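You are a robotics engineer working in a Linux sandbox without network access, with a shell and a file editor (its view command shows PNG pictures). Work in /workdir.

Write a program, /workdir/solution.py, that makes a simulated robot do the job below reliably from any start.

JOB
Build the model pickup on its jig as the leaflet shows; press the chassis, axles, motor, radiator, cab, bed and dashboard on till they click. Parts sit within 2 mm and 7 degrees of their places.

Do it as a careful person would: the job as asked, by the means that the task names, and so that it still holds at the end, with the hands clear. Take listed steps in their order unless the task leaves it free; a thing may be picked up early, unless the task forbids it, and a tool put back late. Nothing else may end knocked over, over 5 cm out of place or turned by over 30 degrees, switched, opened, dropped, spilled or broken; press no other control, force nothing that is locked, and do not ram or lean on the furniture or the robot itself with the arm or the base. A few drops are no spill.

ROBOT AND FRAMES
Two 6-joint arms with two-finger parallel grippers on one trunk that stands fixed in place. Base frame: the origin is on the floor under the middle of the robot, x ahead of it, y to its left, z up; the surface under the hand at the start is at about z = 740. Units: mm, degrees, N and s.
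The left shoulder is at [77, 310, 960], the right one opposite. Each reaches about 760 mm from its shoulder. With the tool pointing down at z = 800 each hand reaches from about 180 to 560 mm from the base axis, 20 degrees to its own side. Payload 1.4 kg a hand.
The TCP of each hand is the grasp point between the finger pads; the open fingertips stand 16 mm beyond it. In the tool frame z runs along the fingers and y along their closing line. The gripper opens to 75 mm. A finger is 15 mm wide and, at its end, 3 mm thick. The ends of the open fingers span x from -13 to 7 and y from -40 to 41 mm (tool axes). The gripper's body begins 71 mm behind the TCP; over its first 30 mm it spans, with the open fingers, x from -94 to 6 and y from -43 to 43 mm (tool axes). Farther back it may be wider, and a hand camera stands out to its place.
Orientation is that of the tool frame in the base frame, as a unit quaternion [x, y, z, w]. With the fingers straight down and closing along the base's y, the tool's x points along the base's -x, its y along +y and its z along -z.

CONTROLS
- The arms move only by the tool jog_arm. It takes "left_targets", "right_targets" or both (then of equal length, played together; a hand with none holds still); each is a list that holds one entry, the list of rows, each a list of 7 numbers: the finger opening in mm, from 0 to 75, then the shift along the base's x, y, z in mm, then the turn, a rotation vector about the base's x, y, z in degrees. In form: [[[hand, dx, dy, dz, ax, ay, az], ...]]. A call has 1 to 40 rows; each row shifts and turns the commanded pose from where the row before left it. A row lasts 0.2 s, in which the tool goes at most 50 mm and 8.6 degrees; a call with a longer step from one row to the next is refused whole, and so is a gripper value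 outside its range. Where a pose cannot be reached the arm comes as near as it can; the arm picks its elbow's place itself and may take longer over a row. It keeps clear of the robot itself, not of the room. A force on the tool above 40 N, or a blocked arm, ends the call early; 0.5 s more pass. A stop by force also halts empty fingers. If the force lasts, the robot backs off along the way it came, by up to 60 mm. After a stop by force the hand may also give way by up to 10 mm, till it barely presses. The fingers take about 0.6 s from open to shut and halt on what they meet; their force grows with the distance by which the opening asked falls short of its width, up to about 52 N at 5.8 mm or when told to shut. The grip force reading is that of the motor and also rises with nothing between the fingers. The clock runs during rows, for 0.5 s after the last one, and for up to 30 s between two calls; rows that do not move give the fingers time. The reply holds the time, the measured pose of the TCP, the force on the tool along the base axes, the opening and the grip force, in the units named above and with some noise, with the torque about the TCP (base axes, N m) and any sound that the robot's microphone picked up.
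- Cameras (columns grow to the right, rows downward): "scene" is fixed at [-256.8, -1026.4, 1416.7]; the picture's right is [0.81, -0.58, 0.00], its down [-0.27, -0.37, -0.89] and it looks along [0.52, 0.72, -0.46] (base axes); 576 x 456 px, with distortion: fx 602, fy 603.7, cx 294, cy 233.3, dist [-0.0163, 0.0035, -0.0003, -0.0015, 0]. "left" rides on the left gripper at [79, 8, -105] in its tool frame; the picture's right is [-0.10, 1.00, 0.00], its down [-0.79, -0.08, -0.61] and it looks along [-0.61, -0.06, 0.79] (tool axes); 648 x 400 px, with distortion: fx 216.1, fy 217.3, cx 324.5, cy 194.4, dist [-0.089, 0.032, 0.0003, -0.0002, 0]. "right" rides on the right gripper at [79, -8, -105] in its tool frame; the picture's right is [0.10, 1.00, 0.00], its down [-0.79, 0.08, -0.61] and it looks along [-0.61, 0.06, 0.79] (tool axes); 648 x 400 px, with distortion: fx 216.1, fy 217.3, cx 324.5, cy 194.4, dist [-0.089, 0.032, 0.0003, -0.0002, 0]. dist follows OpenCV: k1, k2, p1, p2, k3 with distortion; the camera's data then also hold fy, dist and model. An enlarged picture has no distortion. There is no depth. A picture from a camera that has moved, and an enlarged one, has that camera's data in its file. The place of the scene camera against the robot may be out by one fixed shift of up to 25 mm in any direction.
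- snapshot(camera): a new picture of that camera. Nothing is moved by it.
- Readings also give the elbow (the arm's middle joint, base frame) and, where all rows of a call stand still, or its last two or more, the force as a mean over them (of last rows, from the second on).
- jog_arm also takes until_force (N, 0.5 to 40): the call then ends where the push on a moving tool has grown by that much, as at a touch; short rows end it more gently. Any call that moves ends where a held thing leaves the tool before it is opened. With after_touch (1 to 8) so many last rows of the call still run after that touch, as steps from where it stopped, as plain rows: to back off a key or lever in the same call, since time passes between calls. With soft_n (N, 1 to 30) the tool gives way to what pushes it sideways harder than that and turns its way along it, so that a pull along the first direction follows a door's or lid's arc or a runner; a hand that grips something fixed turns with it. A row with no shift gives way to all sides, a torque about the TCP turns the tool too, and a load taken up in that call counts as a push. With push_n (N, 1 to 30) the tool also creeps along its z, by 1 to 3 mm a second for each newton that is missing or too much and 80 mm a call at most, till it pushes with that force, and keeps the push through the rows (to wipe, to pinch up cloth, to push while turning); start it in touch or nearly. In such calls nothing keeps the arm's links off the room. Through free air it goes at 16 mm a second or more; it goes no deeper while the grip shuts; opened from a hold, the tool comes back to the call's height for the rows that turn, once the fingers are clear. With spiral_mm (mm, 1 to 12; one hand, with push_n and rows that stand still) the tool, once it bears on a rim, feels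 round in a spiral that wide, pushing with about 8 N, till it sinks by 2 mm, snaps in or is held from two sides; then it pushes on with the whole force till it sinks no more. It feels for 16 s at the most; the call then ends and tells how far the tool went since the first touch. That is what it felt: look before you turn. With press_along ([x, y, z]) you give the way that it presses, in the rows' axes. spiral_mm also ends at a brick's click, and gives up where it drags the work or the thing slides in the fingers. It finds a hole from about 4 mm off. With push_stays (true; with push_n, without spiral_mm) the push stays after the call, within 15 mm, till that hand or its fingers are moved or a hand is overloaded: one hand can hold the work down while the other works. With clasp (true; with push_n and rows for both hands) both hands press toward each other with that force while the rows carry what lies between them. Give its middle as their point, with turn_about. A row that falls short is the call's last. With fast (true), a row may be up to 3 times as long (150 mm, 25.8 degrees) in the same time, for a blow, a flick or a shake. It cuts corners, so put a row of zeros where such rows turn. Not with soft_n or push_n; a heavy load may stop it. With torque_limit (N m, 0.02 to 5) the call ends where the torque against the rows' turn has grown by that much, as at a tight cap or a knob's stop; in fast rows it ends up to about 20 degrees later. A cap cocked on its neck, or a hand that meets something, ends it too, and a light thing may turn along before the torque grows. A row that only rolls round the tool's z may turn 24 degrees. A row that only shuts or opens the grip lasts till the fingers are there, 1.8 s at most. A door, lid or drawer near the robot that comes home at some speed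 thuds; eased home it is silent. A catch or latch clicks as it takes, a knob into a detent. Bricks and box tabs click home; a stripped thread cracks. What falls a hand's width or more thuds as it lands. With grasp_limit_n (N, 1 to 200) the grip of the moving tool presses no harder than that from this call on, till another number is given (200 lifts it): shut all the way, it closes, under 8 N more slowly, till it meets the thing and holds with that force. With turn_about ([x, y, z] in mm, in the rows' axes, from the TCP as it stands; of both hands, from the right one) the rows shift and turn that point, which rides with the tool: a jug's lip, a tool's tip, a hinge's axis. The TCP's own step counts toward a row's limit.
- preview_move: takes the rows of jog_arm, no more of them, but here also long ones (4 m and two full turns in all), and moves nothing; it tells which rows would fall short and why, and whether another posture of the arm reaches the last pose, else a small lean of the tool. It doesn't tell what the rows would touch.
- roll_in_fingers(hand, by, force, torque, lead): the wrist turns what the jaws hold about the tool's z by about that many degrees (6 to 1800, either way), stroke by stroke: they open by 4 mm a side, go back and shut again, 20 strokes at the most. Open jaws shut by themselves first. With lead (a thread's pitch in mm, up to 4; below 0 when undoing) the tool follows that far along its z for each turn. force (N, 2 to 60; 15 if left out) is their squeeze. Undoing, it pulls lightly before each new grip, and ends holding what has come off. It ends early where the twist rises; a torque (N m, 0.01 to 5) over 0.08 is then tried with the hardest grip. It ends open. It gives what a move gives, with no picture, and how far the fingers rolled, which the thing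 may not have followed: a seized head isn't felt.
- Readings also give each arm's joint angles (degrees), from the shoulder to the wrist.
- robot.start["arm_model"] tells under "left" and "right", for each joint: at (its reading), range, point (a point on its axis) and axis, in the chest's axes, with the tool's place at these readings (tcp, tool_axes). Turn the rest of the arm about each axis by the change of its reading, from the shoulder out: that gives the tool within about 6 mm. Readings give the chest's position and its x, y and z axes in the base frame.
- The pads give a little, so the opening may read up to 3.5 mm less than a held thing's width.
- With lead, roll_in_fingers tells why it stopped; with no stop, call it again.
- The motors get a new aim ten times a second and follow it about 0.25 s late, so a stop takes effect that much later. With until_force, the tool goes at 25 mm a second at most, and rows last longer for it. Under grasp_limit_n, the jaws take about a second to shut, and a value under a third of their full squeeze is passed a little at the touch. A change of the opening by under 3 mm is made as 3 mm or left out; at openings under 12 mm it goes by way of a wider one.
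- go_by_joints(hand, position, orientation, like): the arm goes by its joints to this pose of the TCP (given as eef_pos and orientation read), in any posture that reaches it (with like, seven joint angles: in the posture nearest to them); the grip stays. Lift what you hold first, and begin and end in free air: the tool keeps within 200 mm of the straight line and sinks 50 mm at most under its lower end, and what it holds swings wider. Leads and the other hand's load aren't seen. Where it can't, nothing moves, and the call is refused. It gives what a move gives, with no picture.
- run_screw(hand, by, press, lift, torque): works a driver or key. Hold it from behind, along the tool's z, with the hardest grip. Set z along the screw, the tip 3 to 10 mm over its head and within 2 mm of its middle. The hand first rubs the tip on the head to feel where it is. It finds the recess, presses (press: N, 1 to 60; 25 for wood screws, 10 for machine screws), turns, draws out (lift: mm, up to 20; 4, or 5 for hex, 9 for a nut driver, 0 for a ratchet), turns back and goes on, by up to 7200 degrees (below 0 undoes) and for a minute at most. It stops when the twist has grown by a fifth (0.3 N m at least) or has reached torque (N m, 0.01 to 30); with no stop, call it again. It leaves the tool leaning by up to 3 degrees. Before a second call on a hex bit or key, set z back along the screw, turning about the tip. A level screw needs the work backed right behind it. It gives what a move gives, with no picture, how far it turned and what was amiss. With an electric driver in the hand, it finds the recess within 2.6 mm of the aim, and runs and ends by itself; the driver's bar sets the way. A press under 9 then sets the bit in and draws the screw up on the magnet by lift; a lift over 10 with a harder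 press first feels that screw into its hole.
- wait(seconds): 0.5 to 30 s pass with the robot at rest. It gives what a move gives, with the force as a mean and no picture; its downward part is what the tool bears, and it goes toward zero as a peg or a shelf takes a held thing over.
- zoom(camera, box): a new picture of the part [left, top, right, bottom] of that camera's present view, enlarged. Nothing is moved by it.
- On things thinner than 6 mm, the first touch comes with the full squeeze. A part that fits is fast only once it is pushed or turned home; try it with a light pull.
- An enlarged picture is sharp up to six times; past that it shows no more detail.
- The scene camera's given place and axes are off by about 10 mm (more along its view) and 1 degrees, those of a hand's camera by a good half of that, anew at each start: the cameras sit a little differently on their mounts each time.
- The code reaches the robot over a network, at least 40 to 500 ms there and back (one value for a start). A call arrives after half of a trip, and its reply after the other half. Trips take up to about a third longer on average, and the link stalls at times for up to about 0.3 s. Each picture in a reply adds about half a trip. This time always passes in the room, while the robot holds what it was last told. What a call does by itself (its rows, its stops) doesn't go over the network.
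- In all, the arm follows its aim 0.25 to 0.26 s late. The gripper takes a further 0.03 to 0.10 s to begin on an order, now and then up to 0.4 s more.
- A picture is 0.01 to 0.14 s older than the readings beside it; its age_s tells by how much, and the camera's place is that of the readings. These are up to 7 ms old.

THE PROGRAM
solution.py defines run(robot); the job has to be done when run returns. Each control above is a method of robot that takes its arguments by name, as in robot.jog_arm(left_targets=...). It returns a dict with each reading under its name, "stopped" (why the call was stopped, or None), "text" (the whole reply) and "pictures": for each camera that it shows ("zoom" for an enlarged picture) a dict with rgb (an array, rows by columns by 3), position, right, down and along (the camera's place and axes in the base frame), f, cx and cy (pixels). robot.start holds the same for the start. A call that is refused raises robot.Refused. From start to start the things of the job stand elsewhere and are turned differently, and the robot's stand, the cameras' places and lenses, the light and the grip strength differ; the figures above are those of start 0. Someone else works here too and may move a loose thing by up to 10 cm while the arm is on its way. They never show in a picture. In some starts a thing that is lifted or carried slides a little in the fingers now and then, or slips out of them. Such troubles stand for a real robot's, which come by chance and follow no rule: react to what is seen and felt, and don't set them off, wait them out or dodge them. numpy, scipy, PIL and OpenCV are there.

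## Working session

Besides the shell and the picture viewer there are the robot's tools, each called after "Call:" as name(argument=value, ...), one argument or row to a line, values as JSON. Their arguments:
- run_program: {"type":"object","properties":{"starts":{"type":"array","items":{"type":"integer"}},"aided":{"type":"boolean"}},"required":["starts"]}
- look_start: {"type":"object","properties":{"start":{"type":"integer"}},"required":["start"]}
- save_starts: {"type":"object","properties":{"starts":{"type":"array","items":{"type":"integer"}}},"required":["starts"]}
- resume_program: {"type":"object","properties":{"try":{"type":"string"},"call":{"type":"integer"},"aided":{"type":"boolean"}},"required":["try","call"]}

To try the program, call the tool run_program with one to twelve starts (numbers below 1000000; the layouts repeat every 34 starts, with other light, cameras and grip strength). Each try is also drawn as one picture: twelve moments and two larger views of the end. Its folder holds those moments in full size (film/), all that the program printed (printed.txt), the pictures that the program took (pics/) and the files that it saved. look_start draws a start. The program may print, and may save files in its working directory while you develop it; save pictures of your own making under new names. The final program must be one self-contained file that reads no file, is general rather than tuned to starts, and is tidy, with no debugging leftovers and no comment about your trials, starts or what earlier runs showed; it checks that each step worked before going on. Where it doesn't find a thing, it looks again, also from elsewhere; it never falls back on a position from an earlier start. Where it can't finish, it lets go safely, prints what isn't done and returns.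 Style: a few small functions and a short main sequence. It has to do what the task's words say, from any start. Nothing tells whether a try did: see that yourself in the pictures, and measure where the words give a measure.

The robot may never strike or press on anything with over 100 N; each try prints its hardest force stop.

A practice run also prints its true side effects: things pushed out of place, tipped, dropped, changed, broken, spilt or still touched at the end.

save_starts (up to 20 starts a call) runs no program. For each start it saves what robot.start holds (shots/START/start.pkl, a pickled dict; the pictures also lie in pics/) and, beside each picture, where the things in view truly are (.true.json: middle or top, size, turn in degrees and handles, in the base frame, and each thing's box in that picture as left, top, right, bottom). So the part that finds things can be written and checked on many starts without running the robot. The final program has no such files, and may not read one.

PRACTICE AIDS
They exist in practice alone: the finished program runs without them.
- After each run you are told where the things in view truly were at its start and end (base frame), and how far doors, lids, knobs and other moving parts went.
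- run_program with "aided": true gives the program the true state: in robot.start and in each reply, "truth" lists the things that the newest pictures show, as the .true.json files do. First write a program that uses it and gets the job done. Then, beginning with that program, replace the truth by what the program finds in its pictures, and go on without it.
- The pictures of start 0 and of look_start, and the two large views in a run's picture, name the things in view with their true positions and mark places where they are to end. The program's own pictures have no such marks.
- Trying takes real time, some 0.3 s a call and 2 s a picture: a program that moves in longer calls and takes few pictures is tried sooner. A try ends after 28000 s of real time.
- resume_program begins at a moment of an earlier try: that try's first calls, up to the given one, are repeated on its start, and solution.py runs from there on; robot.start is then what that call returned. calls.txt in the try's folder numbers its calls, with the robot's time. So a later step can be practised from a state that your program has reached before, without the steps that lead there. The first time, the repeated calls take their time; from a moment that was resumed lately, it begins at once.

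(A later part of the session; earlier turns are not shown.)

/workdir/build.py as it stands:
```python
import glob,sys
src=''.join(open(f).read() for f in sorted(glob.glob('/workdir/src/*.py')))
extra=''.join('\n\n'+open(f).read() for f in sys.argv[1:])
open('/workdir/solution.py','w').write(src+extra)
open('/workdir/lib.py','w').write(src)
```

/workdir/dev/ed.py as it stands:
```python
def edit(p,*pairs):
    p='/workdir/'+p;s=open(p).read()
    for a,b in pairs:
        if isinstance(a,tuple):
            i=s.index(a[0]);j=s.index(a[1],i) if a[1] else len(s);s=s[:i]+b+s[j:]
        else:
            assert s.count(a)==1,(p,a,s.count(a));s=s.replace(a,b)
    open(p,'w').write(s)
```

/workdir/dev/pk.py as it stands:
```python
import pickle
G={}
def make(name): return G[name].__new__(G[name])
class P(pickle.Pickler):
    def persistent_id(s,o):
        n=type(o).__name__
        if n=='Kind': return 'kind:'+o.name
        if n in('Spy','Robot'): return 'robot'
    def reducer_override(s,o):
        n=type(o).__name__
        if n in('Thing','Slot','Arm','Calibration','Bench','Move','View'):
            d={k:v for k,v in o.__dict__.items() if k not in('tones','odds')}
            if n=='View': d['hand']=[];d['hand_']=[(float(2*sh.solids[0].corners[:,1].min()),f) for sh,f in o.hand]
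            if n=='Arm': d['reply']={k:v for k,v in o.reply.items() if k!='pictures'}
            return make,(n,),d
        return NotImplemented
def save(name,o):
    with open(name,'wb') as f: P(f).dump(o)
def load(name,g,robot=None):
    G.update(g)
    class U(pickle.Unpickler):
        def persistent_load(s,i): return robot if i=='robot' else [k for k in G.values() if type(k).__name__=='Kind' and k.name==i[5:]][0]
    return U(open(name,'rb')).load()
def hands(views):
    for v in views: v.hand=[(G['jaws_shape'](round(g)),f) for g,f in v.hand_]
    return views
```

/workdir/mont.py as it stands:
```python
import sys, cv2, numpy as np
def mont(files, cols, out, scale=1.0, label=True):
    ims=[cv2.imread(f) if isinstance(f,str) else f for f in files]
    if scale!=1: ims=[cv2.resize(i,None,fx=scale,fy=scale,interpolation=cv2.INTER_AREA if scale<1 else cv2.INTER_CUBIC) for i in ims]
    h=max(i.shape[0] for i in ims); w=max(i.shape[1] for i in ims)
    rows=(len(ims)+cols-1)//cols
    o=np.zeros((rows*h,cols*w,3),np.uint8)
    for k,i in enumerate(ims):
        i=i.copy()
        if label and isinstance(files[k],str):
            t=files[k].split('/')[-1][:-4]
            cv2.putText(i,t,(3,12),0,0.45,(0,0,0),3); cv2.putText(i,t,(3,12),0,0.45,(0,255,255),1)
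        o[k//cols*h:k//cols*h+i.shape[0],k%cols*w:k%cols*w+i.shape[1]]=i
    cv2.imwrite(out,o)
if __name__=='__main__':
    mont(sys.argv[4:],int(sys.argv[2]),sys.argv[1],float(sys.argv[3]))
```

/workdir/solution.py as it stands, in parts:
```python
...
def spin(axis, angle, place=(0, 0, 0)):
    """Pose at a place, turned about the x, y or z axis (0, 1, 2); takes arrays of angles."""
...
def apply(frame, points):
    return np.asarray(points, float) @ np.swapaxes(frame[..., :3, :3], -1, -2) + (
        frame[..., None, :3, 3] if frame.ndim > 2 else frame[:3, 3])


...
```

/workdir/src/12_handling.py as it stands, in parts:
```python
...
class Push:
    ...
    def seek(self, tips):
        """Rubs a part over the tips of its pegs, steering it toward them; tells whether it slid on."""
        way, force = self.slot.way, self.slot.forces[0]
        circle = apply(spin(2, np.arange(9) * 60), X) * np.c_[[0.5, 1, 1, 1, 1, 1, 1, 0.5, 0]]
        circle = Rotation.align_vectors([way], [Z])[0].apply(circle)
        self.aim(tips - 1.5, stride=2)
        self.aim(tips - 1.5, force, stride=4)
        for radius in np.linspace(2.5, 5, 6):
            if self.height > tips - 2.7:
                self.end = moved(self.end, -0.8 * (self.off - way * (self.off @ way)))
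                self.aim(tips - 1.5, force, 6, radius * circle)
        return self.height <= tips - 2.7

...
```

```bash
cd /workdir && echo '{"state":"030_start11/s0409.pkl","bad":3,"do":"b.move_truck(settled(JIG,b.truck[0].pose))\nfor s,t in zip(slots,leaflet_steps(b.truck[0])): s.on_jig=t.on_jig\nLAST[\"slots\"]=slots"}' > dev/arg.json
```

```text
(no output)
```

Call:
resume_program(
  try="030_start11",
  call=409,
)

```text
start 11: the program crashed; ended at 536 s after 33 calls; force stops 0; side effects: tr wheel0 is still touched; picture: runs/036_start11/film.png
truly, at the start (base frame, mm): chrome truck bumper middle [282.0, 311.0, 754.0], turned 118.0 degrees; whitewall wheel middle [384.0, 311.0, 773.0], turned -90.0 degrees; whitewall wheel middle [430.0, 311.0, 773.0], turned -90.0 degrees; chrome truck bumper middle [302.0, 177.0, 754.0], turned -106.0 degrees; whitewall wheel middle [476.0, 311.0, 773.0], turned -90.0 degrees; whitewall wheel middle [522.0, 311.0, 773.0], turned -90.0 degrees; tan bucket seat middle [249.0, -246.0, 763.0], turned -165.0 degrees; tan bucket seat middle [521.0, 39.0, 763.0], turned -59.0 degrees; chrome windshield middle [398.0, -224.0, 761.0], turned -111.0 degrees; chrome roll bar middle [254.0, -293.0, 769.0], turned 125.0 degrees; white fuel tank middle [319.0, -311.0, 760.0], turned 2.0 degrees; black chassis middle [323.0, 10.0, 754.0], turned -90.0 degrees; gray axle middle [372.0, -28.0, 751.0], turned -176.0 degrees; gray axle middle [472.0, 175.0, 751.0], turned 14.0 degrees; yellow truck motor middle [383.0, 205.0, 765.0], turned -90.0 degrees; chrome radiator shell middle [264.0, 28.0, 753.0], turned -141.0 degrees
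truly, at the end (base frame, mm): chrome truck bumper middle [282.0, 311.0, 754.0], turned 118.0 degrees; whitewall wheel middle [394.0, -78.0, 793.0], turned -90.0 degrees; whitewall wheel middle [411.0, 108.0, 793.0], turned -90.0 degrees; chrome truck bumper middle [302.0, 177.0, 754.0], turned -106.0 degrees; whitewall wheel middle [495.0, 108.0, 793.0], turned -90.0 degrees; whitewall wheel middle [516.0, 312.0, 773.0], turned -90.0 degrees; tan bucket seat middle [249.0, -246.0, 763.0], turned -165.0 degrees; tan bucket seat middle [521.0, 39.0, 763.0], turned -59.0 degrees; chrome windshield middle [398.0, -224.0, 761.0], turned -111.0 degrees; chrome roll bar middle [254.0, -293.0, 769.0], turned 125.0 degrees; white fuel tank middle [319.0, -311.0, 760.0], turned 2.0 degrees; black chassis middle [453.0, 10.0, 786.0], turned -90.0 degrees; gray axle middle [453.0, -78.0, 793.0], turned 90.0 degrees; gray axle middle [453.0, 108.0, 793.0], turned 90.0 degrees; yellow truck motor middle [383.0, 205.0, 765.0], turned -90.0 degrees; chrome radiator shell middle [264.0, 28.0, 753.0], turned -141.0 degrees
Traceback (most recent call last):
  File "solution.py", line 2273, in new
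    def new(*a,**k): return f(old,*a,**k)
                            ~^^^^^^^^^^^^
  File "solution.py", line 2344, in _
    try: print(all(fill(b,s) for s in slots if not s.part or s is [t for t in slots if t.part][-1]) and ARG.get('final') and [fill(b,s) for s in slots])
               ~~~^^^^^^^^^^^^^^^^^^^^^^^^^^^^^^^^^^^^^^^^^^^^^^^^^^^^^^^^^^^^^^^^^^^^^^^^^^^^^^^^^
  File "solution.py", line 2344, in <genexpr>
    try: print(all(fill(b,s) for s in slots if not s.part or s is [t for t in slots if t.part][-1]) and ARG.get('final') and [fill(b,s) for s in slots])
                   ~~~~^^^^^
  File "solution.py", line 2273, in new
    def new(*a,**k): return f(old,*a,**k)
                            ~^^^^^^^^^^^^
  File "solution.py", line 2334, in _
    return old(b,slot)
  File "solution.py", line 2201, in fill
    if advance(bench, slot):
       ~~~~~~~^^^^^^^^^^^^^
  File "solution.py", line 2273, in new
    def new(*a,**k): return f(old,*a,**k)
                            ~^^^^^^^^^^^^
  File "solution.py", line 2324, in _
    try: return old(b,slot)
                ~~~^^^^^^^^
  File "solution.py", line 2187, in advance
    carry(bench, move, slot if move.last else None)
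    ~~~~~^^^^^^^^^^^^^^^^^^^^^^^^^^^^^^^^^^^^^^^^^^
  File "solution.py", line 2155, in carry
    mount(bench, slot, move)
    ~~~~~^^^^^^^^^^^^^^^^^^^
  File "solution.py", line 2098, in mount
    if enter(arm, slot, slot.place @ turned):
       ~~~~~^^^^^^^^^^^^^^^^^^^^^^^^^^^^^^^^
  File "solution.py", line 2078, in enter
    entered = push.seek(slot.depth)
  File "solution.py", line 2050, in seek
    circle = Rotation.align_vectors([way], [Z])[0].apply(circle)
  File "scipy/spatial/transform/_rotation.pyx", line 2580, in scipy.spatial.transform._rotation.Rotation.apply
ValueError: Expected input of shape (3,) or (P, 3), got (9, 9, 3).
```

```bash
cd /workdir && cut -c1-230 $(ls -d runs/* | tail -1)/log.txt
```

```text
jig [215.8   0.4   0. ] [ 0.  -0.  89.8]
STEP 4 wheel call 409 clock 0 real 0
    fit 36 see_truck q0.84 [-0.3  0.1  0.   0.  -0.   0.1] at slot [-0.5  0.2] 
    fit 37 height_in q0.88 [-0.6  0.2  0.3  0.4  0.3 -0. ] 
STEP 5 wheel call 414 clock 499 real 2
  inspect 38 wheel True q0.80 [141.8 301.7  27.5] up1.00 [-4.8  0.7  0.5  0.2  0.8  0.7] 2 views 7s 
  plan wheel left w46.0 o[14, 14] 0/0>0/15 last m48,23 0.8s
    fit 39 pick q0.81 [ 0.2  0.2  0.2 -0.  -0.4  0.3] 
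    creep pick 1 [-0.1  0.2 -0.5] True
    fit 40 see_load q0.83 [-0.2  0.5 -0.   0.  -0.2 -0.2] 
    picked 435 gap 44.8 held [ 0.4  0.5 -0.5 -0.   0.   0.2]
    fit 41 see_load q0.86 [-0.2  0.1  0.1  0.   0.2 -0. ] 
    fit 42 see_truck q0.78 [-0.1  0.   0.  -0.  -0.   0.2] at slot [ 0.2 -0.1] 
    creep enter 1 [-0.   0.1  0.4] True
```

```bash
cd /workdir && python - <<'EOF'
import sys;sys.path.insert(0,'dev')
from ed import edit
edit('src/12_handling.py',("circle = apply(spin(2, np.arange(9) * 60), X) * np.c_","circle = spin(2, np.arange(9) * 60)[:, :3, 0] * np.c_"))
EOF
python build.py dev/h.py; python -m pyflakes solution.py 2>/dev/null | head
```

```text
(no output)
```

Call:
resume_program(
  try="030_start11",
  call=409,
)

```text
start 11: the program ran to its end; ended at 1602 s after 845 calls; force stops 0; side effects: none; picture: runs/037_start11/film.png
truly, at the start (base frame, mm): chrome truck bumper middle [282.0, 311.0, 754.0], turned 118.0 degrees; whitewall wheel middle [384.0, 311.0, 773.0], turned -90.0 degrees; whitewall wheel middle [430.0, 311.0, 773.0], turned -90.0 degrees; chrome truck bumper middle [302.0, 177.0, 754.0], turned -106.0 degrees; whitewall wheel middle [476.0, 311.0, 773.0], turned -90.0 degrees; whitewall wheel middle [522.0, 311.0, 773.0], turned -90.0 degrees; tan bucket seat middle [249.0, -246.0, 763.0], turned -165.0 degrees; tan bucket seat middle [521.0, 39.0, 763.0], turned -59.0 degrees; chrome windshield middle [398.0, -224.0, 761.0], turned -111.0 degrees; chrome roll bar middle [254.0, -293.0, 769.0], turned 125.0 degrees; white fuel tank middle [319.0, -311.0, 760.0], turned 2.0 degrees; black chassis middle [323.0, 10.0, 754.0], turned -90.0 degrees; gray axle middle [372.0, -28.0, 751.0],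 turned -176.0 degrees; gray axle middle [472.0, 175.0, 751.0], turned 14.0 degrees; yellow truck motor middle [383.0, 205.0, 765.0], turned -90.0 degrees; chrome radiator shell middle [264.0, 28.0, 753.0], turned -141.0 degrees
truly, at the end (base frame, mm): chrome truck bumper middle [453.0, -108.0, 796.0], turned 90.0 degrees; whitewall wheel middle [411.0, -78.0, 793.0], turned -90.0 degrees; whitewall wheel middle [410.0, 108.0, 793.0], turned -89.0 degrees; chrome truck bumper middle [453.0, 129.0, 796.0], turned -90.0 degrees; whitewall wheel middle [495.0, 108.0, 793.0], turned -90.0 degrees; whitewall wheel middle [496.0, -78.0, 793.0], turned -90.0 degrees; tan bucket seat middle [467.0, -19.0, 815.0], turned -89.0 degrees; tan bucket seat middle [440.0, -19.0, 815.0], turned -89.0 degrees; chrome windshield middle [453.0, 21.0, 842.0], turned -90.0 degrees; chrome roll bar middle [454.0, -51.0, 828.0], turned -89.0 degrees; white fuel tank middle [454.0, -80.0, 818.0], turned 91.0 degrees; black chassis middle [453.0, 10.0, 786.0], turned -90.0 degrees; gray axle middle [453.0, -78.0, 793.0], turned 90.0 degrees; gray axle middle [453.0, 108.0, 793.0], turned 90.0 degrees; yellow truck motor middle [453.0, 57.0, 807.0], turned -90.0 degrees; chrome radiator shell middle [453.0, 91.0, 809.0], turned -90.0 degrees
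None
```

```bash
cd /workdir && cut -c1-200 $(ls -d runs/* | tail -1)/log.txt | grep -v "creep pick\|fit .* pick"
```

```text
jig [215.8   0.4   0. ] [ 0.  -0.  89.8]
STEP 4 wheel call 409 clock 0 real 0
    fit 36 see_truck q0.84 [-0.3  0.1  0.   0.  -0.   0.1] at slot [-0.5  0.2] 
    fit 37 height_in q0.88 [-0.6  0.2  0.3  0.4  0.3 -0. ] 
STEP 5 wheel call 414 clock 499 real 2
  inspect 38 wheel True q0.78 [141.7 301.7  27.6] up1.00 [-4.9  0.6  0.6  0.1  1.1  0.4] 2 views 7s 
  plan wheel left w46.0 o[14, 14] 0/1>0/15 last m47,23 0.9s
    fit 40 see_load q0.84 [-0.   0.5  0.1  0.  -0.2 -0.2] 
    picked 438 gap 44.8 held [ 0.8  0.5 -1.3 -0.   0.1  0.2]
    fit 41 see_load q0.87 [-0.2  0.1  0.1  0.   0.2 -0. ] 
    fit 42 see_truck q0.78 [-0.2 -0.   0.   0.  -0.   0.2] at slot [ 0.1 -0.2] 
    creep enter 2 [1.5 0.1 0.3] True
    push enter 451 F0:15.4/3(-0.4,-0.6) F2:6.4/8(-0.2,-0.2) F2:0.2/5(-0.1,0.2) F4:-0.6/17(0.6,-0.2)
    fit 43 see_truck q0.78 [-0.3  0.1  0.  -0.  -0.  -0.1] at slot [-0.4  0.2] 
    fit 44 height_in q0.84 [-0.7  0.2 -0.   0.  -0.1 -0.6] 
STEP 6 wheel call 456 clock 552 real 30
  inspect 45 wheel True q0.77 [278.3 301.6  27.5] up1.00 [-5.6  0.6  0.6  0.  -1.3  1. ] 2 views 6s 
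  plan wheel left w46.0 o[14, 14] 0/20>5/25 last m62,25 0.3s
    fit 47 see_load q0.88 [-0.1  0.5 -0.  -0.  -0.1  0.2] 
    picked 477 gap 44.8 held [ 1.6  0.5 -0.7 -0.   0.  -0.2]
    fit 48 see_load q0.91 [-0.  -0.  -0.   0.   0.3 -0.1] 
    fit 49 see_truck q0.75 [-0.3  0.   0.   0.  -0.   0.1] at slot [-0.2  0.1] 
    creep enter 5 [-0.7  0.2 -0.2] True
    push enter 498 F0:16.1/3(0.9,-0.4) F2:3.8/2(0.0,0.1) F2:-0.9/4(-0.1,0.1) F4:-2.0/-1(-0.0,-0.0)
    fit 50 see_truck q0.78 [-0.2  0.2 -0.   0.   0.   0.1] at slot [-0.1  0.3] 
    fit 51 height_in q0.87 [-0.2  0.4 -0.1  0.4  0.2  0. ] 
STEP 7 motor call 505 clock 611 real 60
  inspect 52 motor True q0.66 [145.3 195.5  19.2] up1.00 [  -0.1    1.2    0.5    0.2   -1.5 -179.4] 2 views 6s 
  plan motor left w41.6 o[14, 14] 0/10>0/10 last m58,35 0.6s
    fit 54 see_load q0.73 [-0.   0.5 -0.2 -0.3  0.1  0.1] 
    picked 526 gap 40.9 held [ 0.3  0.6 -0.3  0.3 -0.  -0.2]
    fit 55 see_load q0.69 [-0.2  0.   0.2 -0.  -0.3 -0.1] 
    fit 56 see_truck q0.81 [-0.3  0.   0.   0.  -0.   0.3] at slot [-0.5  0. ] 
    creep enter 1 [-0.1 -0.3  0.1] True
    push enter 539 F0:3.8/0(-1.1,0.0) F4:2.0/3(-1.5,0.3) F8:1.9/10(-1.5,0.4) F14:2.4/15(-1.9,0.8) F20:1.6/21*(-2.3,1.3)
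STEP 8 radiator call 541 clock 657 real 82
  inspect 57 radiator True q0.64 [26.3 18.3  7.1] up0.00 [-0.5 -0.4  0.2  0.3  0.1  0.2] 2 views 7s 
  plan radiator right w35.6 o[14, 14] 38/1>-30/1 regrip [ 151.7 -174.6] m41,50 10.1s
    fit 59 see_load q0.66 [-0.1  0.2 -0.1 -0.3  0.5 -0. ] 
    picked 569 gap 35.6 held [ 0.   0.1 -0.5 -0.   0.5  0. ]
    fit 60 see_load q0.65 [ 0.3 -0.2 -2.6 -0.9 -1.5  0.1] 
    creep set_down 1 [-1.  -0.2  0.8] True
  inspect 61 radiator True q0.56 [ 133.1 -164.7    7.2] up0.00 [-0.  -0.1  0.6  0.1 -0.6  0.1] 2 views 6s 
  plan radiator right w35.6 o[14, 14] -30/40>-90/40 regrip [ 210.  -333.7] m39,31 3.7s
    fit 63 see_load q0.67 [ 0.2 -0.1  0.4 -0.1  0.1 -0. ] 
    picked 597 gap 35.3 held [ 0.3  0.1 -0.2  0.1  0.  -0. ]
    fit 64 see_load q0.50 [ 0.1 -0.  -0.3  0.2 -0.   0. ] 
    creep set_down 3 [0.  0.7 0.8] True
  inspect 65 radiator False q0.56 [ 210.1 -329.5   20.4] up1.00 [0. 0. 0. 0. 0. 0.] 2 views 4s 
  stock 67 look_around 11s missing [] clutter 6818 radiator q53 (209,-333)
  inspect 67 radiator False q0.54 [ 209.3 -333.3   20.7] up1.00 [0. 0. 0. 0. 0. 0.] 2 views 4s 
  stock 69 look_around 10s missing [] clutter 6818 radiator q55 (208,-333)
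  inspect 69 radiator False q0.56 [ 208.9 -333.    20.4] up1.00 [0. 0. 0. 0. 0. 0.] 2 views 5s 
  stock 71 look_around 11s missing [] clutter 6818 radiator q54 (209,-333)
  inspect 71 radiator True q0.49 [ 209.1 -333.3   20.3] up1.00 [-0.3  0.4 -0.   0.6  0.   0.5] 2 views 6s 
  plan radiator right w9.1 o[14, 5] -3/30>0/30 last m43,16 0.1s
    fit 73 see_load q0.57 [-0.   0.8  0.1 -0.6 -0.2 -0. ] 
    picked 697 gap 9.0 held [ 1.1  0.9 -0.3  0.5  0.  -0.2]
    fit 74 see_load q0.59 [ 0.8 -0.2 -0.4 -0.2 -0.6  0.1] 
    fit 75 see_truck q0.68 [-0.3  0.1  0.  -0.  -0.   0.3] at slot [-0.7  0.1] 
    creep enter 2 [0.5 1.  7. ] False
    push enter 714 F0:6.0/3(1.6,2.0) F4:4.7/3(0.6,1.8) F4:5.4/5(1.0,2.2) F4:5.2/5(0.5,2.4) F4:5.4/6(0.8,1.6) F4:5.4/5(0.5,1.9) F4:5.3/5(0.2,1.7) F4:5.4/4(0.6,1.5)
    fit 76 see_load q0.57 [-0.  -0.3  0.3 -0.3 -0.7  0.1] 
    fit 77 see_truck q0.69 [-0.  -0.1  0.  -0.  -0.   0. ] at slot [-0.1 -0.1] 
    creep enter 4 [-0.1 -0.4 -1.7] True
    push enter 731 F0:5.3/-1(0.2,-0.0) F4:1.8/4(-1.0,-0.3) F8:0.9/9(-2.5,0.4) F14:-0.7/14*(-4.2,1.6)
STEP 9 cab call 733 clock 914 real 227
  inspect 78 cab True q0.74 [ 250.1 -162.5   17.4] up1.00 [ 0.4 -0.   0.4 -0.3 -0.3 -0. ] 2 views 5s 
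  plan cab right w2.7 o[14, 14] 46/10>0/10 last m36,28 2.3s
    fit 80 see_load q0.70 [-0.1  0.5  0.1  0.1  0.1 -0. ] 
    picked 750 gap 2.0 held [ 0.2  0.4 -0.2 -0.1  0.2  0. ]
    fit 81 see_load q0.73 [-0.2 -0.1  0.1 -0.1  0.   0. ] 
    fit 82 see_truck q0.70 [-0.3 -0.   0.  -0.  -0.  -0.2] at slot [-0.3 -0. ] 
    creep enter 1 [0.3 0.  0.2] True
    push enter 763 F0:5.9/-0(0.4,0.5) F4:0.8/4(-0.1,-1.0) F8:-0.2/7(-0.6,-1.5) F14:-0.5/14(-1.6,-0.9) F20:-1.6/20*(-1.8,-1.0)
STEP 10 seat call 765 clock 958 real 253
  inspect 83 seat True q0.71 [285.   29.7  16. ] up1.00 [ 1.3  0.8 -1.9  1.   1.  -0.6] 2 views 6s UNSURE
  plan seat right w6.8 o[14, 14] 28/25>-2/25 last m16,53 1.7s
    fit 85 see_load qnan [0. 0. 0. 0. 0. 0.] 
    picked 783 gap 5.0 held [-0.1 -0.   0.1 -0.   0.2 -0. ]
    fit 86 see_load q0.72 [-2.8  0.2  1.4  0.1  1.1 -0. ] 
    fit 87 see_truck q0.72 [-0.2 -0.   0.  -0.  -0.  -0.3] at slot [-0.3  0. ] 
    creep enter 5 [ 0.4 -0.1  0.1] True
    push enter 799 F0:5.9/2(0.4,0.1) F4:0.7/3(-1.8,-0.8) F8:0.2/10(-2.6,-0.7) F14:-1.0/15(-4.4,-1.2)
    fit 88 see_truck q0.71 [-0.2 -0.   0.  -0.  -0.  -0.3] at slot [-0.3  0. ] 
    fit 89 height_in q0.76 [-0.1  0.1 -0.1 -0.4  1.3 -0.2] 
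STEP 11 seat call 804 clock 1016 real 283
  inspect 90 seat True q0.48 [  11.7 -255.6   17.3] up1.00 [ 0.1  0.6 -0.3 -0.2  1.   0.1] 2 views 5s 
  plan seat right w6.8 o[14, 14] -76/16>-1/15 last m15,33 0.2s
    fit 92 see_load q0.65 [ 1.   0.2  0.2  0.  -0.2 -0. ] 
    picked 820 gap 5.0 held [-0.3  1.  -0.4 -0.1 -0.1  0.1]
    fit 93 see_load q0.71 [-0.2 -0.2  0.1 -0.  -0.1  0. ] 
    fit 94 see_truck q0.72 [-0.2 -0.1  0.  -0.  -0.  -0.1] at slot [-0.3 -0.1] 
    creep enter 1 [ 1.9 -0.3  9.8] False
    push enter 836 F0:16.9/10(2.8,0.4) F4:16.3/12(2.5,0.4) F4:16.5/13(2.8,0.6) F4:16.4/13(2.8,1.0) F4:16.5/13(2.8,1.2) F4:16.4/12(2.9,1.4) F4:16.5/12(2.8,1.8) F4:16.5/14(2.5,2.4)
    fit 95 see_load q0.68 [ 0.3 -0.5 -0.5 -0.3 -0.1  0. ] 
    fit 96 see_truck q0.72 [-0.2  0.1  0.  -0.  -0.  -0.1] at slot [-0.2  0. ] 
    creep enter 2 [0.4 0.3 0.1] True
    push enter 849 F0:5.1/1(0.6,0.5) F4:0.3/3(-0.4,-0.0) F8:-0.6/7(-0.9,-0.5) F14:-0.9/15(-1.3,-0.4)
    fit 97 see_truck q0.71 [-0.   0.   0.  -0.  -0.  -0.1] at slot [-0. -0.] 
    fit 98 height_in q0.67 [-0.2 -0.3  0.5 -1.5  0.6  0.2] 
STEP 12 dashboard call 854 clock 1083 real 330
  inspect 99 dashboard True q0.57 [  64.3 -211.8    9.2] up1.00 [-0.5 -0.3  0.8  0.3 -0.5 -0.3] 2 views 7s 
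  plan dashboard right w17.6 o[14, 14] 69/20>0/20 last m26,23 0.6s
    fit 101 see_load q0.58 [-0.1 -0.1  0.1 -0.5  0.5  0.2] 
    picked 875 gap 17.1 held [-0.4 -0.  -0.6 -0.3  0.4 -0.1]
    fit 102 see_load q0.58 [ 0.  -0.1 -0.3 -0.  -0.4  0.2] 
    fit 103 see_truck q0.67 [-0.1 -0.   0.   0.  -0.  -0.1] at slot [-0.1 -0. ] 
    creep enter 4 [-0.  -0.1  0.4] True
    push enter 894 F0:6.9/1(0.2,0.2) F4:6.7/5(0.1,0.2) F4:6.7/5(0.0,0.1) F4:6.9/6(0.1,0.4) F4:7.2/4(-0.6,1.1) F4:6.8/6(-0.6,1.0) F4:6.8/6(-0.5,0.9) F4:6.5/5(-0.8,0.9)
    fit 104 see_load q0.59 [ 0.1 -0.1 -0.4  0.  -0.2  0.1] 
    fit 105 see_truck q0.66 [-0.1  0.  -0.   0.  -0.  -0.2] at slot [-0.1  0. ] 
    creep enter 1 [0.5 0.1 1.1] True
    push enter 907 F0:3.6/-0(-0.8,-1.2) F4:1.3/3(-1.3,-1.2) F8:0.9/9(-1.5,-1.0) F14:-0.2/14(-2.2,-1.1) F20:-1.7/21*(-2.2,-0.6)
STEP 13 windshield call 909 clock 1159 real 382
  inspect 106 windshield True q0.63 [ 160.  -233.3   14.8] up1.00 [-0.2  0.5 -1.   0.3  0.  -0.2] 2 views 5s 
  plan windshield right w53.2 o[14, 14] 69/21>90/20 last m48,22 0.5s
    fit 108 see_load q0.66 [-1.1  0.1 -0.5  0.2 -0.1  0.1] 
    picked 926 gap 53.2 held [-0.3  1.  -0.5  0.  -0.5 -0.1]
    fit 109 see_load q0.66 [-0.  -0.2  0.2  0.3 -0.  -0. ] 
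    fit 110 see_truck q0.67 [-0.5 -0.2 -0.   0.   0.  -0.1] at slot [-0.5 -0.2] 
    creep enter 4 [ 0.1 -0.4 -0.6] True
    push enter 945 F0:5.7/1(0.5,-0.6) F4:5.4/3(-0.3,-0.4) F4:5.8/5(-0.2,-0.3) F4:6.2/4(-0.0,-0.2) F4:5.8/5(-0.0,-0.3) F4:5.5/5(-0.4,0.1) F4:5.4/6(-0.3,0.4) F4:5.4/4(-0.7,1.1)
    fit 111 see_load q0.66 [-0.  -0.2  0.1  0.3 -0.  -0. ] 
    fit 112 see_truck q0.66 [-0.5 -0.2 -0.   0.   0.  -0.1] at slot [-0.5 -0.2] 
    creep enter 3 [-0.1 -0.5 -0.8] True
    push enter 970 F0:6.9/1(0.5,-0.1) F4:5.5/3(-0.4,-0.1) F4:5.7/4(0.0,0.3) F4:5.7/5(-0.1,0.3) F4:5.8/6(0.0,0.3) F4:5.7/5(-0.1,0.6) F4:5.8/5(-0.1,0.5) F4:0.1/4(-1.3,0.3) F8:-0.6/10(-1.9,0.8) F14:-1.2/
    fit 113 see_truck q0.65 [-0.6 -0.2  0.   0.  -0.  -0.1] at slot [-0.6 -0.2] 
    fit 114 height_in q0.62 [-0.4  0.1 -0.2 -0.8  0.1 -0.2] 
STEP 14 bed call 975 clock 1253 real 449
  inspect 115 bed True q0.78 [ 346.9 -303.6   13.1] up1.00 [-0.7  0.2 -0.2  0.2  0.9 -0.2] 2 views 6s 
  plan bed right w56.0 o[14, 3] 22/20>90/20 last m24,41 2.9s
    fit 117 see_load q0.71 [-0.1  0.3 -0.3  0.1  0.1  0. ] 
    picked 997 gap 54.9 held [-0.   0.3 -0.7 -0.1  0.3  0. ]
    fit 118 see_load q0.71 [-0.  -0.3  0.2 -0.1 -0.  -0. ] 
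    fit 119 see_truck q0.68 [-0.3  0.   0.  -0.   0.  -0.1] at slot [-0.5  0. ] 
    creep enter 1 [ 0.3 -0.2 -0.3] True
    push enter 1011 F0:5.0/-0(0.6,-0.3) F4:1.4/4(-0.4,-0.3) F8:0.6/8(-1.0,-0.4) F14:0.3/15(-1.4,-0.0) F20:-0.1/19(-2.3,0.5) F25:-2.5/24*(-4.4,-0.6)
STEP 15 tank call 1013 clock 1303 real 483
  inspect 120 tank True q0.71 [  81.2 -320.7   15.6] up1.00 [-0.3  0.1  0.2 -0.   0.9  0. ] 2 views 7s 
  plan tank right w38.0 o[14, 14] 1/1>90/0 last m45,22 0.9s
    fit 122 see_load q0.68 [-0.2  0.3 -0.1 -0.  -0.3 -0.2] 
    picked 1034 gap 37.0 held [-1.2  0.3 -0.3  0.  -0.6  0.2]
    fit 123 see_load q0.75 [ 0.  -0.3  0.6  0.3  0.  -0. ] 
    fit 124 see_truck q0.66 [-0.3  0.1  0.  -0.   0.  -0.1] at slot [-0.5  0.1] 
    creep enter 5 [0.2 0.4 0.4] True
    push enter 1052 F0:2.3/1(-0.6,-0.1) F4:0.8/3(-1.2,-0.0) F8:0.3/6(-1.3,0.8) F14:-0.2/14(-1.4,1.3)
    fit 125 see_truck q0.69 [-0.8  0.2  0.  -0.   0.   0.1] at slot [-0.6  0.2] 
    fit 126 height_in q0.74 [-0.4 -0.5  1.4 -0.2 -0.2  0.2] 
    fit 127 height_in q0.68 [-0.2  0.3  0.8  0.6 -0.5  0.1] 
STEP 16 roll bar call 1072 clock 1370 real 523
  inspect 128 roll bar True q0.69 [  16.5 -303.1   22.6] up1.00 [   0.4   -0.5   -0.4    0.4    1.3 -179.1] 2 views 4s 
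  plan roll bar right w45.4 o[14, 14] -55/10>90/10 last m19,28 1.2s
    fit 130 see_load q0.68 [ 0.2  0.8  0.2  0.3  0.2 -0.4] 
    picked 1087 gap 43.7 held [-0.5  0.6 -1.3  0.  -0.1  0.4]
    fit 131 see_load q0.62 [-0.1 -0.  -0.   0.  -0.1  0.2] 
    fit 132 see_truck q0.66 [-0.5 -0.   0.  -0.   0.   0.1] at slot [-0.5 -0. ] 
    creep enter 5 [-0.3 -0.1 -1. ] True
    push enter 1103 F0:4.6/1(-0.5,0.2) F4:0.5/3(-1.5,0.5) F8:-0.1/8(-2.1,0.7) F14:-0.9/13(-2.6,0.6)
    fit 133 see_truck q0.68 [-0.5  0.   0.  -0.   0.   0. ] at slot [-0.4  0. ] 
    fit 134 height_in q0.67 [-0.5 -0.3  0.7 -0.6 -0.1  0.3] 
STEP 17 bumper call 1108 clock 1415 real 553
  inspect 135 bumper True q0.65 [ 64.8 168.    8.5] up1.00 [-0.2  0.6  0.8  1.  -0.5  0.1] 2 views 8s 
  plan bumper left w11.6 o[14, 3] -16/0>0/0 last m52,27 1.2s
    fit 137 see_load q0.73 [-0.2  0.6 -0.2 -0.1  0.3  0. ] 
    picked 1131 gap 11.5 held [-0.4  0.5 -0.4  0.1  0.2 -0. ]
    fit 138 see_load q0.76 [-0.4 -0.   0.6 -0.   0.3 -0.1] 
    fit 139 see_truck q0.72 [ 0.   0.1  0.   0.  -0.  -0.1] at slot [0.2 0.1] 
    creep enter 6 [0.1 0.5 0.9] True
    push enter 1148 F0:5.3/0(-0.3,0.7) F4:1.1/3(-0.3,0.6) F8:0.8/8(-0.4,0.8) F14:1.5/14(-0.2,0.9)
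    fit 140 see_truck q0.71 [ 0.1  0.2  0.   0.  -0.   0. ] at slot [0.  0.2] 
    fit 141 height_in q0.78 [-0.2  0.3  0.5 -0.2  0.2 -0.1] 
STEP 18 bumper call 1153 clock 1474 real 589
  inspect 142 bumper True q0.74 [ 44.  301.    8.5] up1.00 [-0.2  0.2  0.6 -1.  -0.6  0.1] 2 views 8s 
  plan bumper left w11.6 o[14, 14] 28/10>-120/10 regrip [75.3 44.8] m28,42 5.4s
    fit 144 see_load q0.73 [-0.   0.5  0.2  0.4  0.3  0.1] 
    picked 1189 gap 11.5 held [-0.6  0.4 -0.5 -0.5  0.2 -0.1]
    fit 145 see_load q0.70 [-0.  -0.1  0.2  0.5 -0.3  0. ] 
    creep set_down 1 [-1.   0.7  0.4] True
  inspect 146 bumper True q0.65 [72.9 45.1  7.9] up1.00 [-0.1 -0.7 -0.3 -0.4 -0.9  0.2] 2 views 6s 
  plan bumper right w66.0 o[9, 9] 150/1>-90/0 last m29,8 0.8s
    fit 148 see_load q0.63 [-0.6  0.1  0.2 -0.2 -0.2 -0.1] 
    picked 1237 gap 65.2 held [-0.8  0.2 -0.5 -0.1  0.3  0.1]
    fit 149 see_load q0.55 [ 0.1  0.4 -1.9 -3.4 -0.  -0. ] 
    fit 150 see_truck q0.65 [-0.1 -0.3  0.  -0.   0.   0.1] at slot [ 0.1 -0.3] 
    creep enter 1 [-0.4 -0.2  1. ] True
    push enter 1249 F0:4.3/2(-0.5,-0.3) F4:-0.0/5(-0.9,-0.5) F8:-0.4/9(-1.5,-0.9) F14:-0.9/15(-2.0,-1.1)
    fit 151 see_truck q0.64 [-0.2 -0.3  0.  -0.   0.   0.1] at slot [ 0.  -0.3] 
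    fit 152 height_in q0.59 [-0.2  0.1 -0.4  0.4 -0.2 -0.1] 
END call 1254 clock 1601 real 663
```

View /workdir/runs/037_start11/film.png

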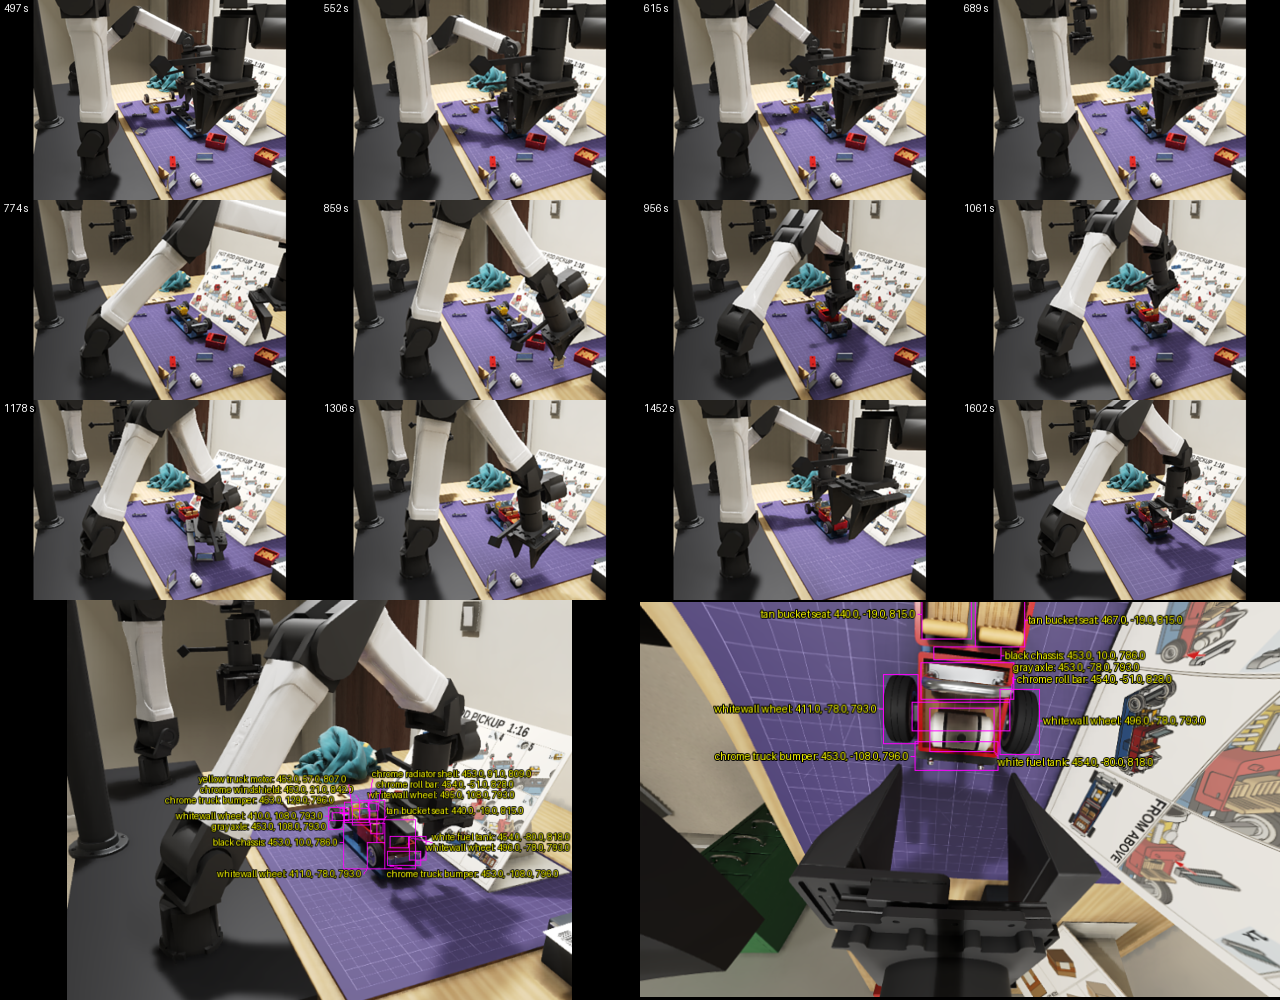

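```bash
cd /workdir && tar czf backup/$(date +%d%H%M).tgz src dev/*.py; python mont.py /tmp/m.jpg 3 0.8 runs/037_start11/o/0{57,65,71}_inspect_radiator_0.jpg runs/037_start11/o/075*.jpg runs/037_start11/o/094*.jpg runs/037_start11/o/093*.jpg; ls runs/037_start11/film | head -20
```

```text
00_497s.png
01_552s.png
02_615s.png
03_689s.png
04_774s.png
05_859s.png
06_956s.png
07_1061s.png
08_1178s.png
09_1306s.png
10_1452s.png
11_1602s.png
```

View /tmp/m.jpg

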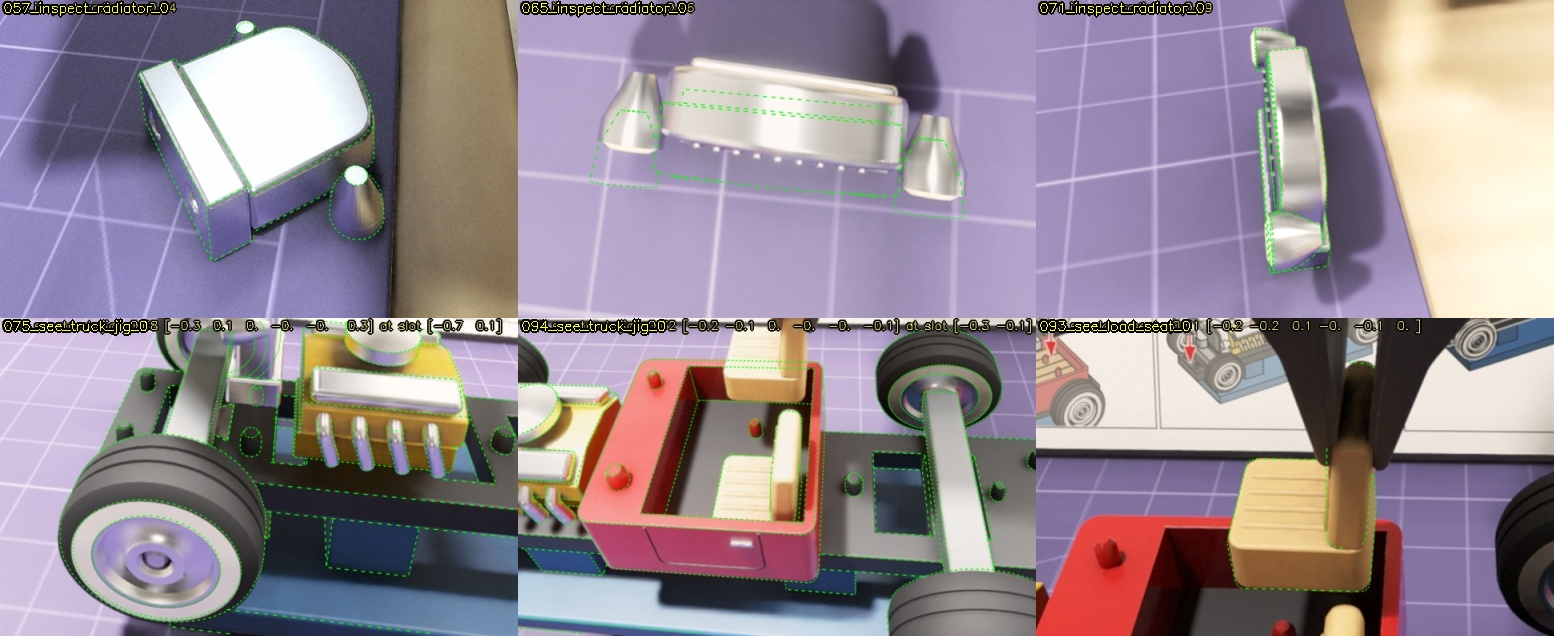

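```bash
cd /workdir && python mont.py /tmp/m.jpg 3 0.8 runs/037_start11/o/0{67,69,71}_inspect_radiator_1.jpg runs/037_start11/o/0{72,73,74}*radiator_0.jpg; sed -n 1,110p src/03_shapes.py
```

```text
# ---------------------------------------------------------------- shapes made of convex pieces

class Solid:
    """A convex piece of one colour."""

    def __init__(self, corners, colour):
        corners = np.array(corners, float).reshape(-1, 3)
        self.hull, self.colour, self.corners = ConvexHull(corners), colour, corners
        self.planes = np.unique(self.hull.equations.round(4) + 0.0, axis=0)
        self.middle = (corners.min(0) + corners.max(0)) / 2
        self.half = np.ptp(corners, axis=0) / 2

    def depth(self, points):
        """How far points lie outside (below zero: inside)."""
        return (points @ self.planes[:, :3].T + self.planes[:, 3]).max(-1)

    def edges(self, spacing):
        """Points along its edges, each with the length it stands for, its direction and its two faces' normals."""
        found = []
        for facet, neighbours in enumerate(self.hull.neighbors):
            for k, other in enumerate(neighbours):
                first, second = self.hull.equations[[facet, other], :3]
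                if facet < other and first @ second < 0.9995:
                    start, end = self.corners[np.delete(self.hull.simplices[facet], k)]
                    length = norm(end - start)
                    count = int(length / spacing) + 1
                    along = unit(np.cross(first, second))
                    found += [np.r_[start + (end - start) * (i + 0.5) / count, length / count, along, first, second]
                              for i in range(count)]
        return np.array(found)

    def skin(self, spacing, rng):
        """Points spread evenly over its faces, with their normals."""
        a, b, c = np.moveaxis(self.corners[self.hull.simplices], 1, 0)
        areas = np.cumsum(norm(np.cross(b - a, c - a), axis=1) / 2)
        facet = np.searchsorted(areas, np.arange(rng.uniform() * spacing ** 2, areas[-1], spacing ** 2))
        u, v = (np.outer(np.arange(len(facet)), [0.7548777, 0.5698403]) % 1).T[:, :, None]
        u, v = np.where(u + v > 1, 1 - u, u), np.where(u + v > 1, 1 - v, v)
        return np.c_[a[facet] + u * (b - a)[facet] + v * (c - a)[facet], self.hull.equations[facet, :3]]

    def blocks(self, points, rays):
        """Whether it lies on the rays that run from the points to points + rays."""
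        height = points @ self.planes[:, :3].T + self.planes[:, 3] + 0.05
        rate = rays @ self.planes[:, :3].T
        crossing = -height / np.where(abs(rate) < 1e-9, 1e-9, rate)
        entering = rate <= -1e-9
        return np.where(entering, crossing, 0).max(1).clip(0) < np.where(entering, 1, crossing).min(1).clip(None, 1)


class Shape:
    """A rigid thing: points on its edges and on its skin, in its own frame."""

    def __init__(self, *groups):
        self.solids = [solid for group in groups for solid in group]
        self.corners = np.vstack([solid.corners for solid in self.solids])
        self.middles = np.array([solid.middle for solid in self.solids])
        self.halves = np.array([solid.half for solid in self.solids])
        self.middle = (self.corners.min(0) + self.corners.max(0)) / 2
        self.radius = norm(self.corners - self.middle, axis=1).max()

    def depth(self, points, reach, solids=None):
        """How far points lie outside of it (or of some of its pieces), up to the reach."""
        depth = np.full(len(points), float(reach))
        for solid in self.solids if solids is None else solids:
            near = np.flatnonzero((abs(points - solid.middle) < solid.half + reach).all(1))
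            depth[near] = np.minimum(depth[near], solid.depth(points[near]))
        return depth

    @cached_property
    def edges(self):
        """Edge points on the outside: place (3), length, direction (3), two normals (6), and whether it is a crease."""
        found = []
        for solid in self.solids:
            edges = solid.edges(1.5 if self.radius < 60 else 2.5)
            place, along, first, second = edges[:, :3], edges[:, 4:7], edges[:, 7:10], edges[:, 10:13]
            shown, seam = np.zeros((2, len(edges)), bool)
            alike = [other for other in self.solids if other is not solid and other.colour == solid.colour]
            for normal, onward in ((first, np.cross(along, first)), (second, np.cross(second, along))):
                bare = self.depth(place + 0.03 * normal - 0.1 * onward, 1) > 0
                beyond = place + 0.3 * onward
                seam |= bare & (self.depth(beyond - 0.2 * normal, 1, alike) < 0) & (self.depth(beyond + 0.2 * normal, 1) > 0)
                shown |= bare
            found.append(np.c_[edges, (first * second).sum(1) < 0.75][shown & ~seam])
        return np.vstack(found)

    @cached_property
    def skin(self):
        """Points on the outside: place (3), normal (3), the area each stands for, and its colour."""
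        rng, spacing = np.random.default_rng(0), 2.0 if self.radius < 60 else 3.0
        points = np.vstack([np.c_[skin, np.tile((spacing ** 2, solid.colour), (len(skin), 1))]
                            for solid in self.solids for skin in [solid.skin(spacing, rng)]])
        return points[self.depth(points[:, :3] + 0.03 * points[:, 3:6], 1) > 0]

    @cached_property
    def cloud(self):
        """Points on the outside for checks of room; large things get fewer of them."""
        return self.skin[::8, :3] if self.radius > 200 else np.r_[self.skin[:, :3], self.edges[self.edges[:, 13] > 0, :3]]

    @cached_property
    def outline(self):
        """The corners of its convex hull."""
        return self.corners[ConvexHull(self.corners).vertices]

    def hides(self, points, eye):
        """Which points it hides from an eye, all in its own frame."""
        rays = eye - points
        ways, hidden = unit(rays), np.zeros(len(points), bool)
        ahead = ways @ self.middles.T - (ways * points).sum(1)[:, None]
```

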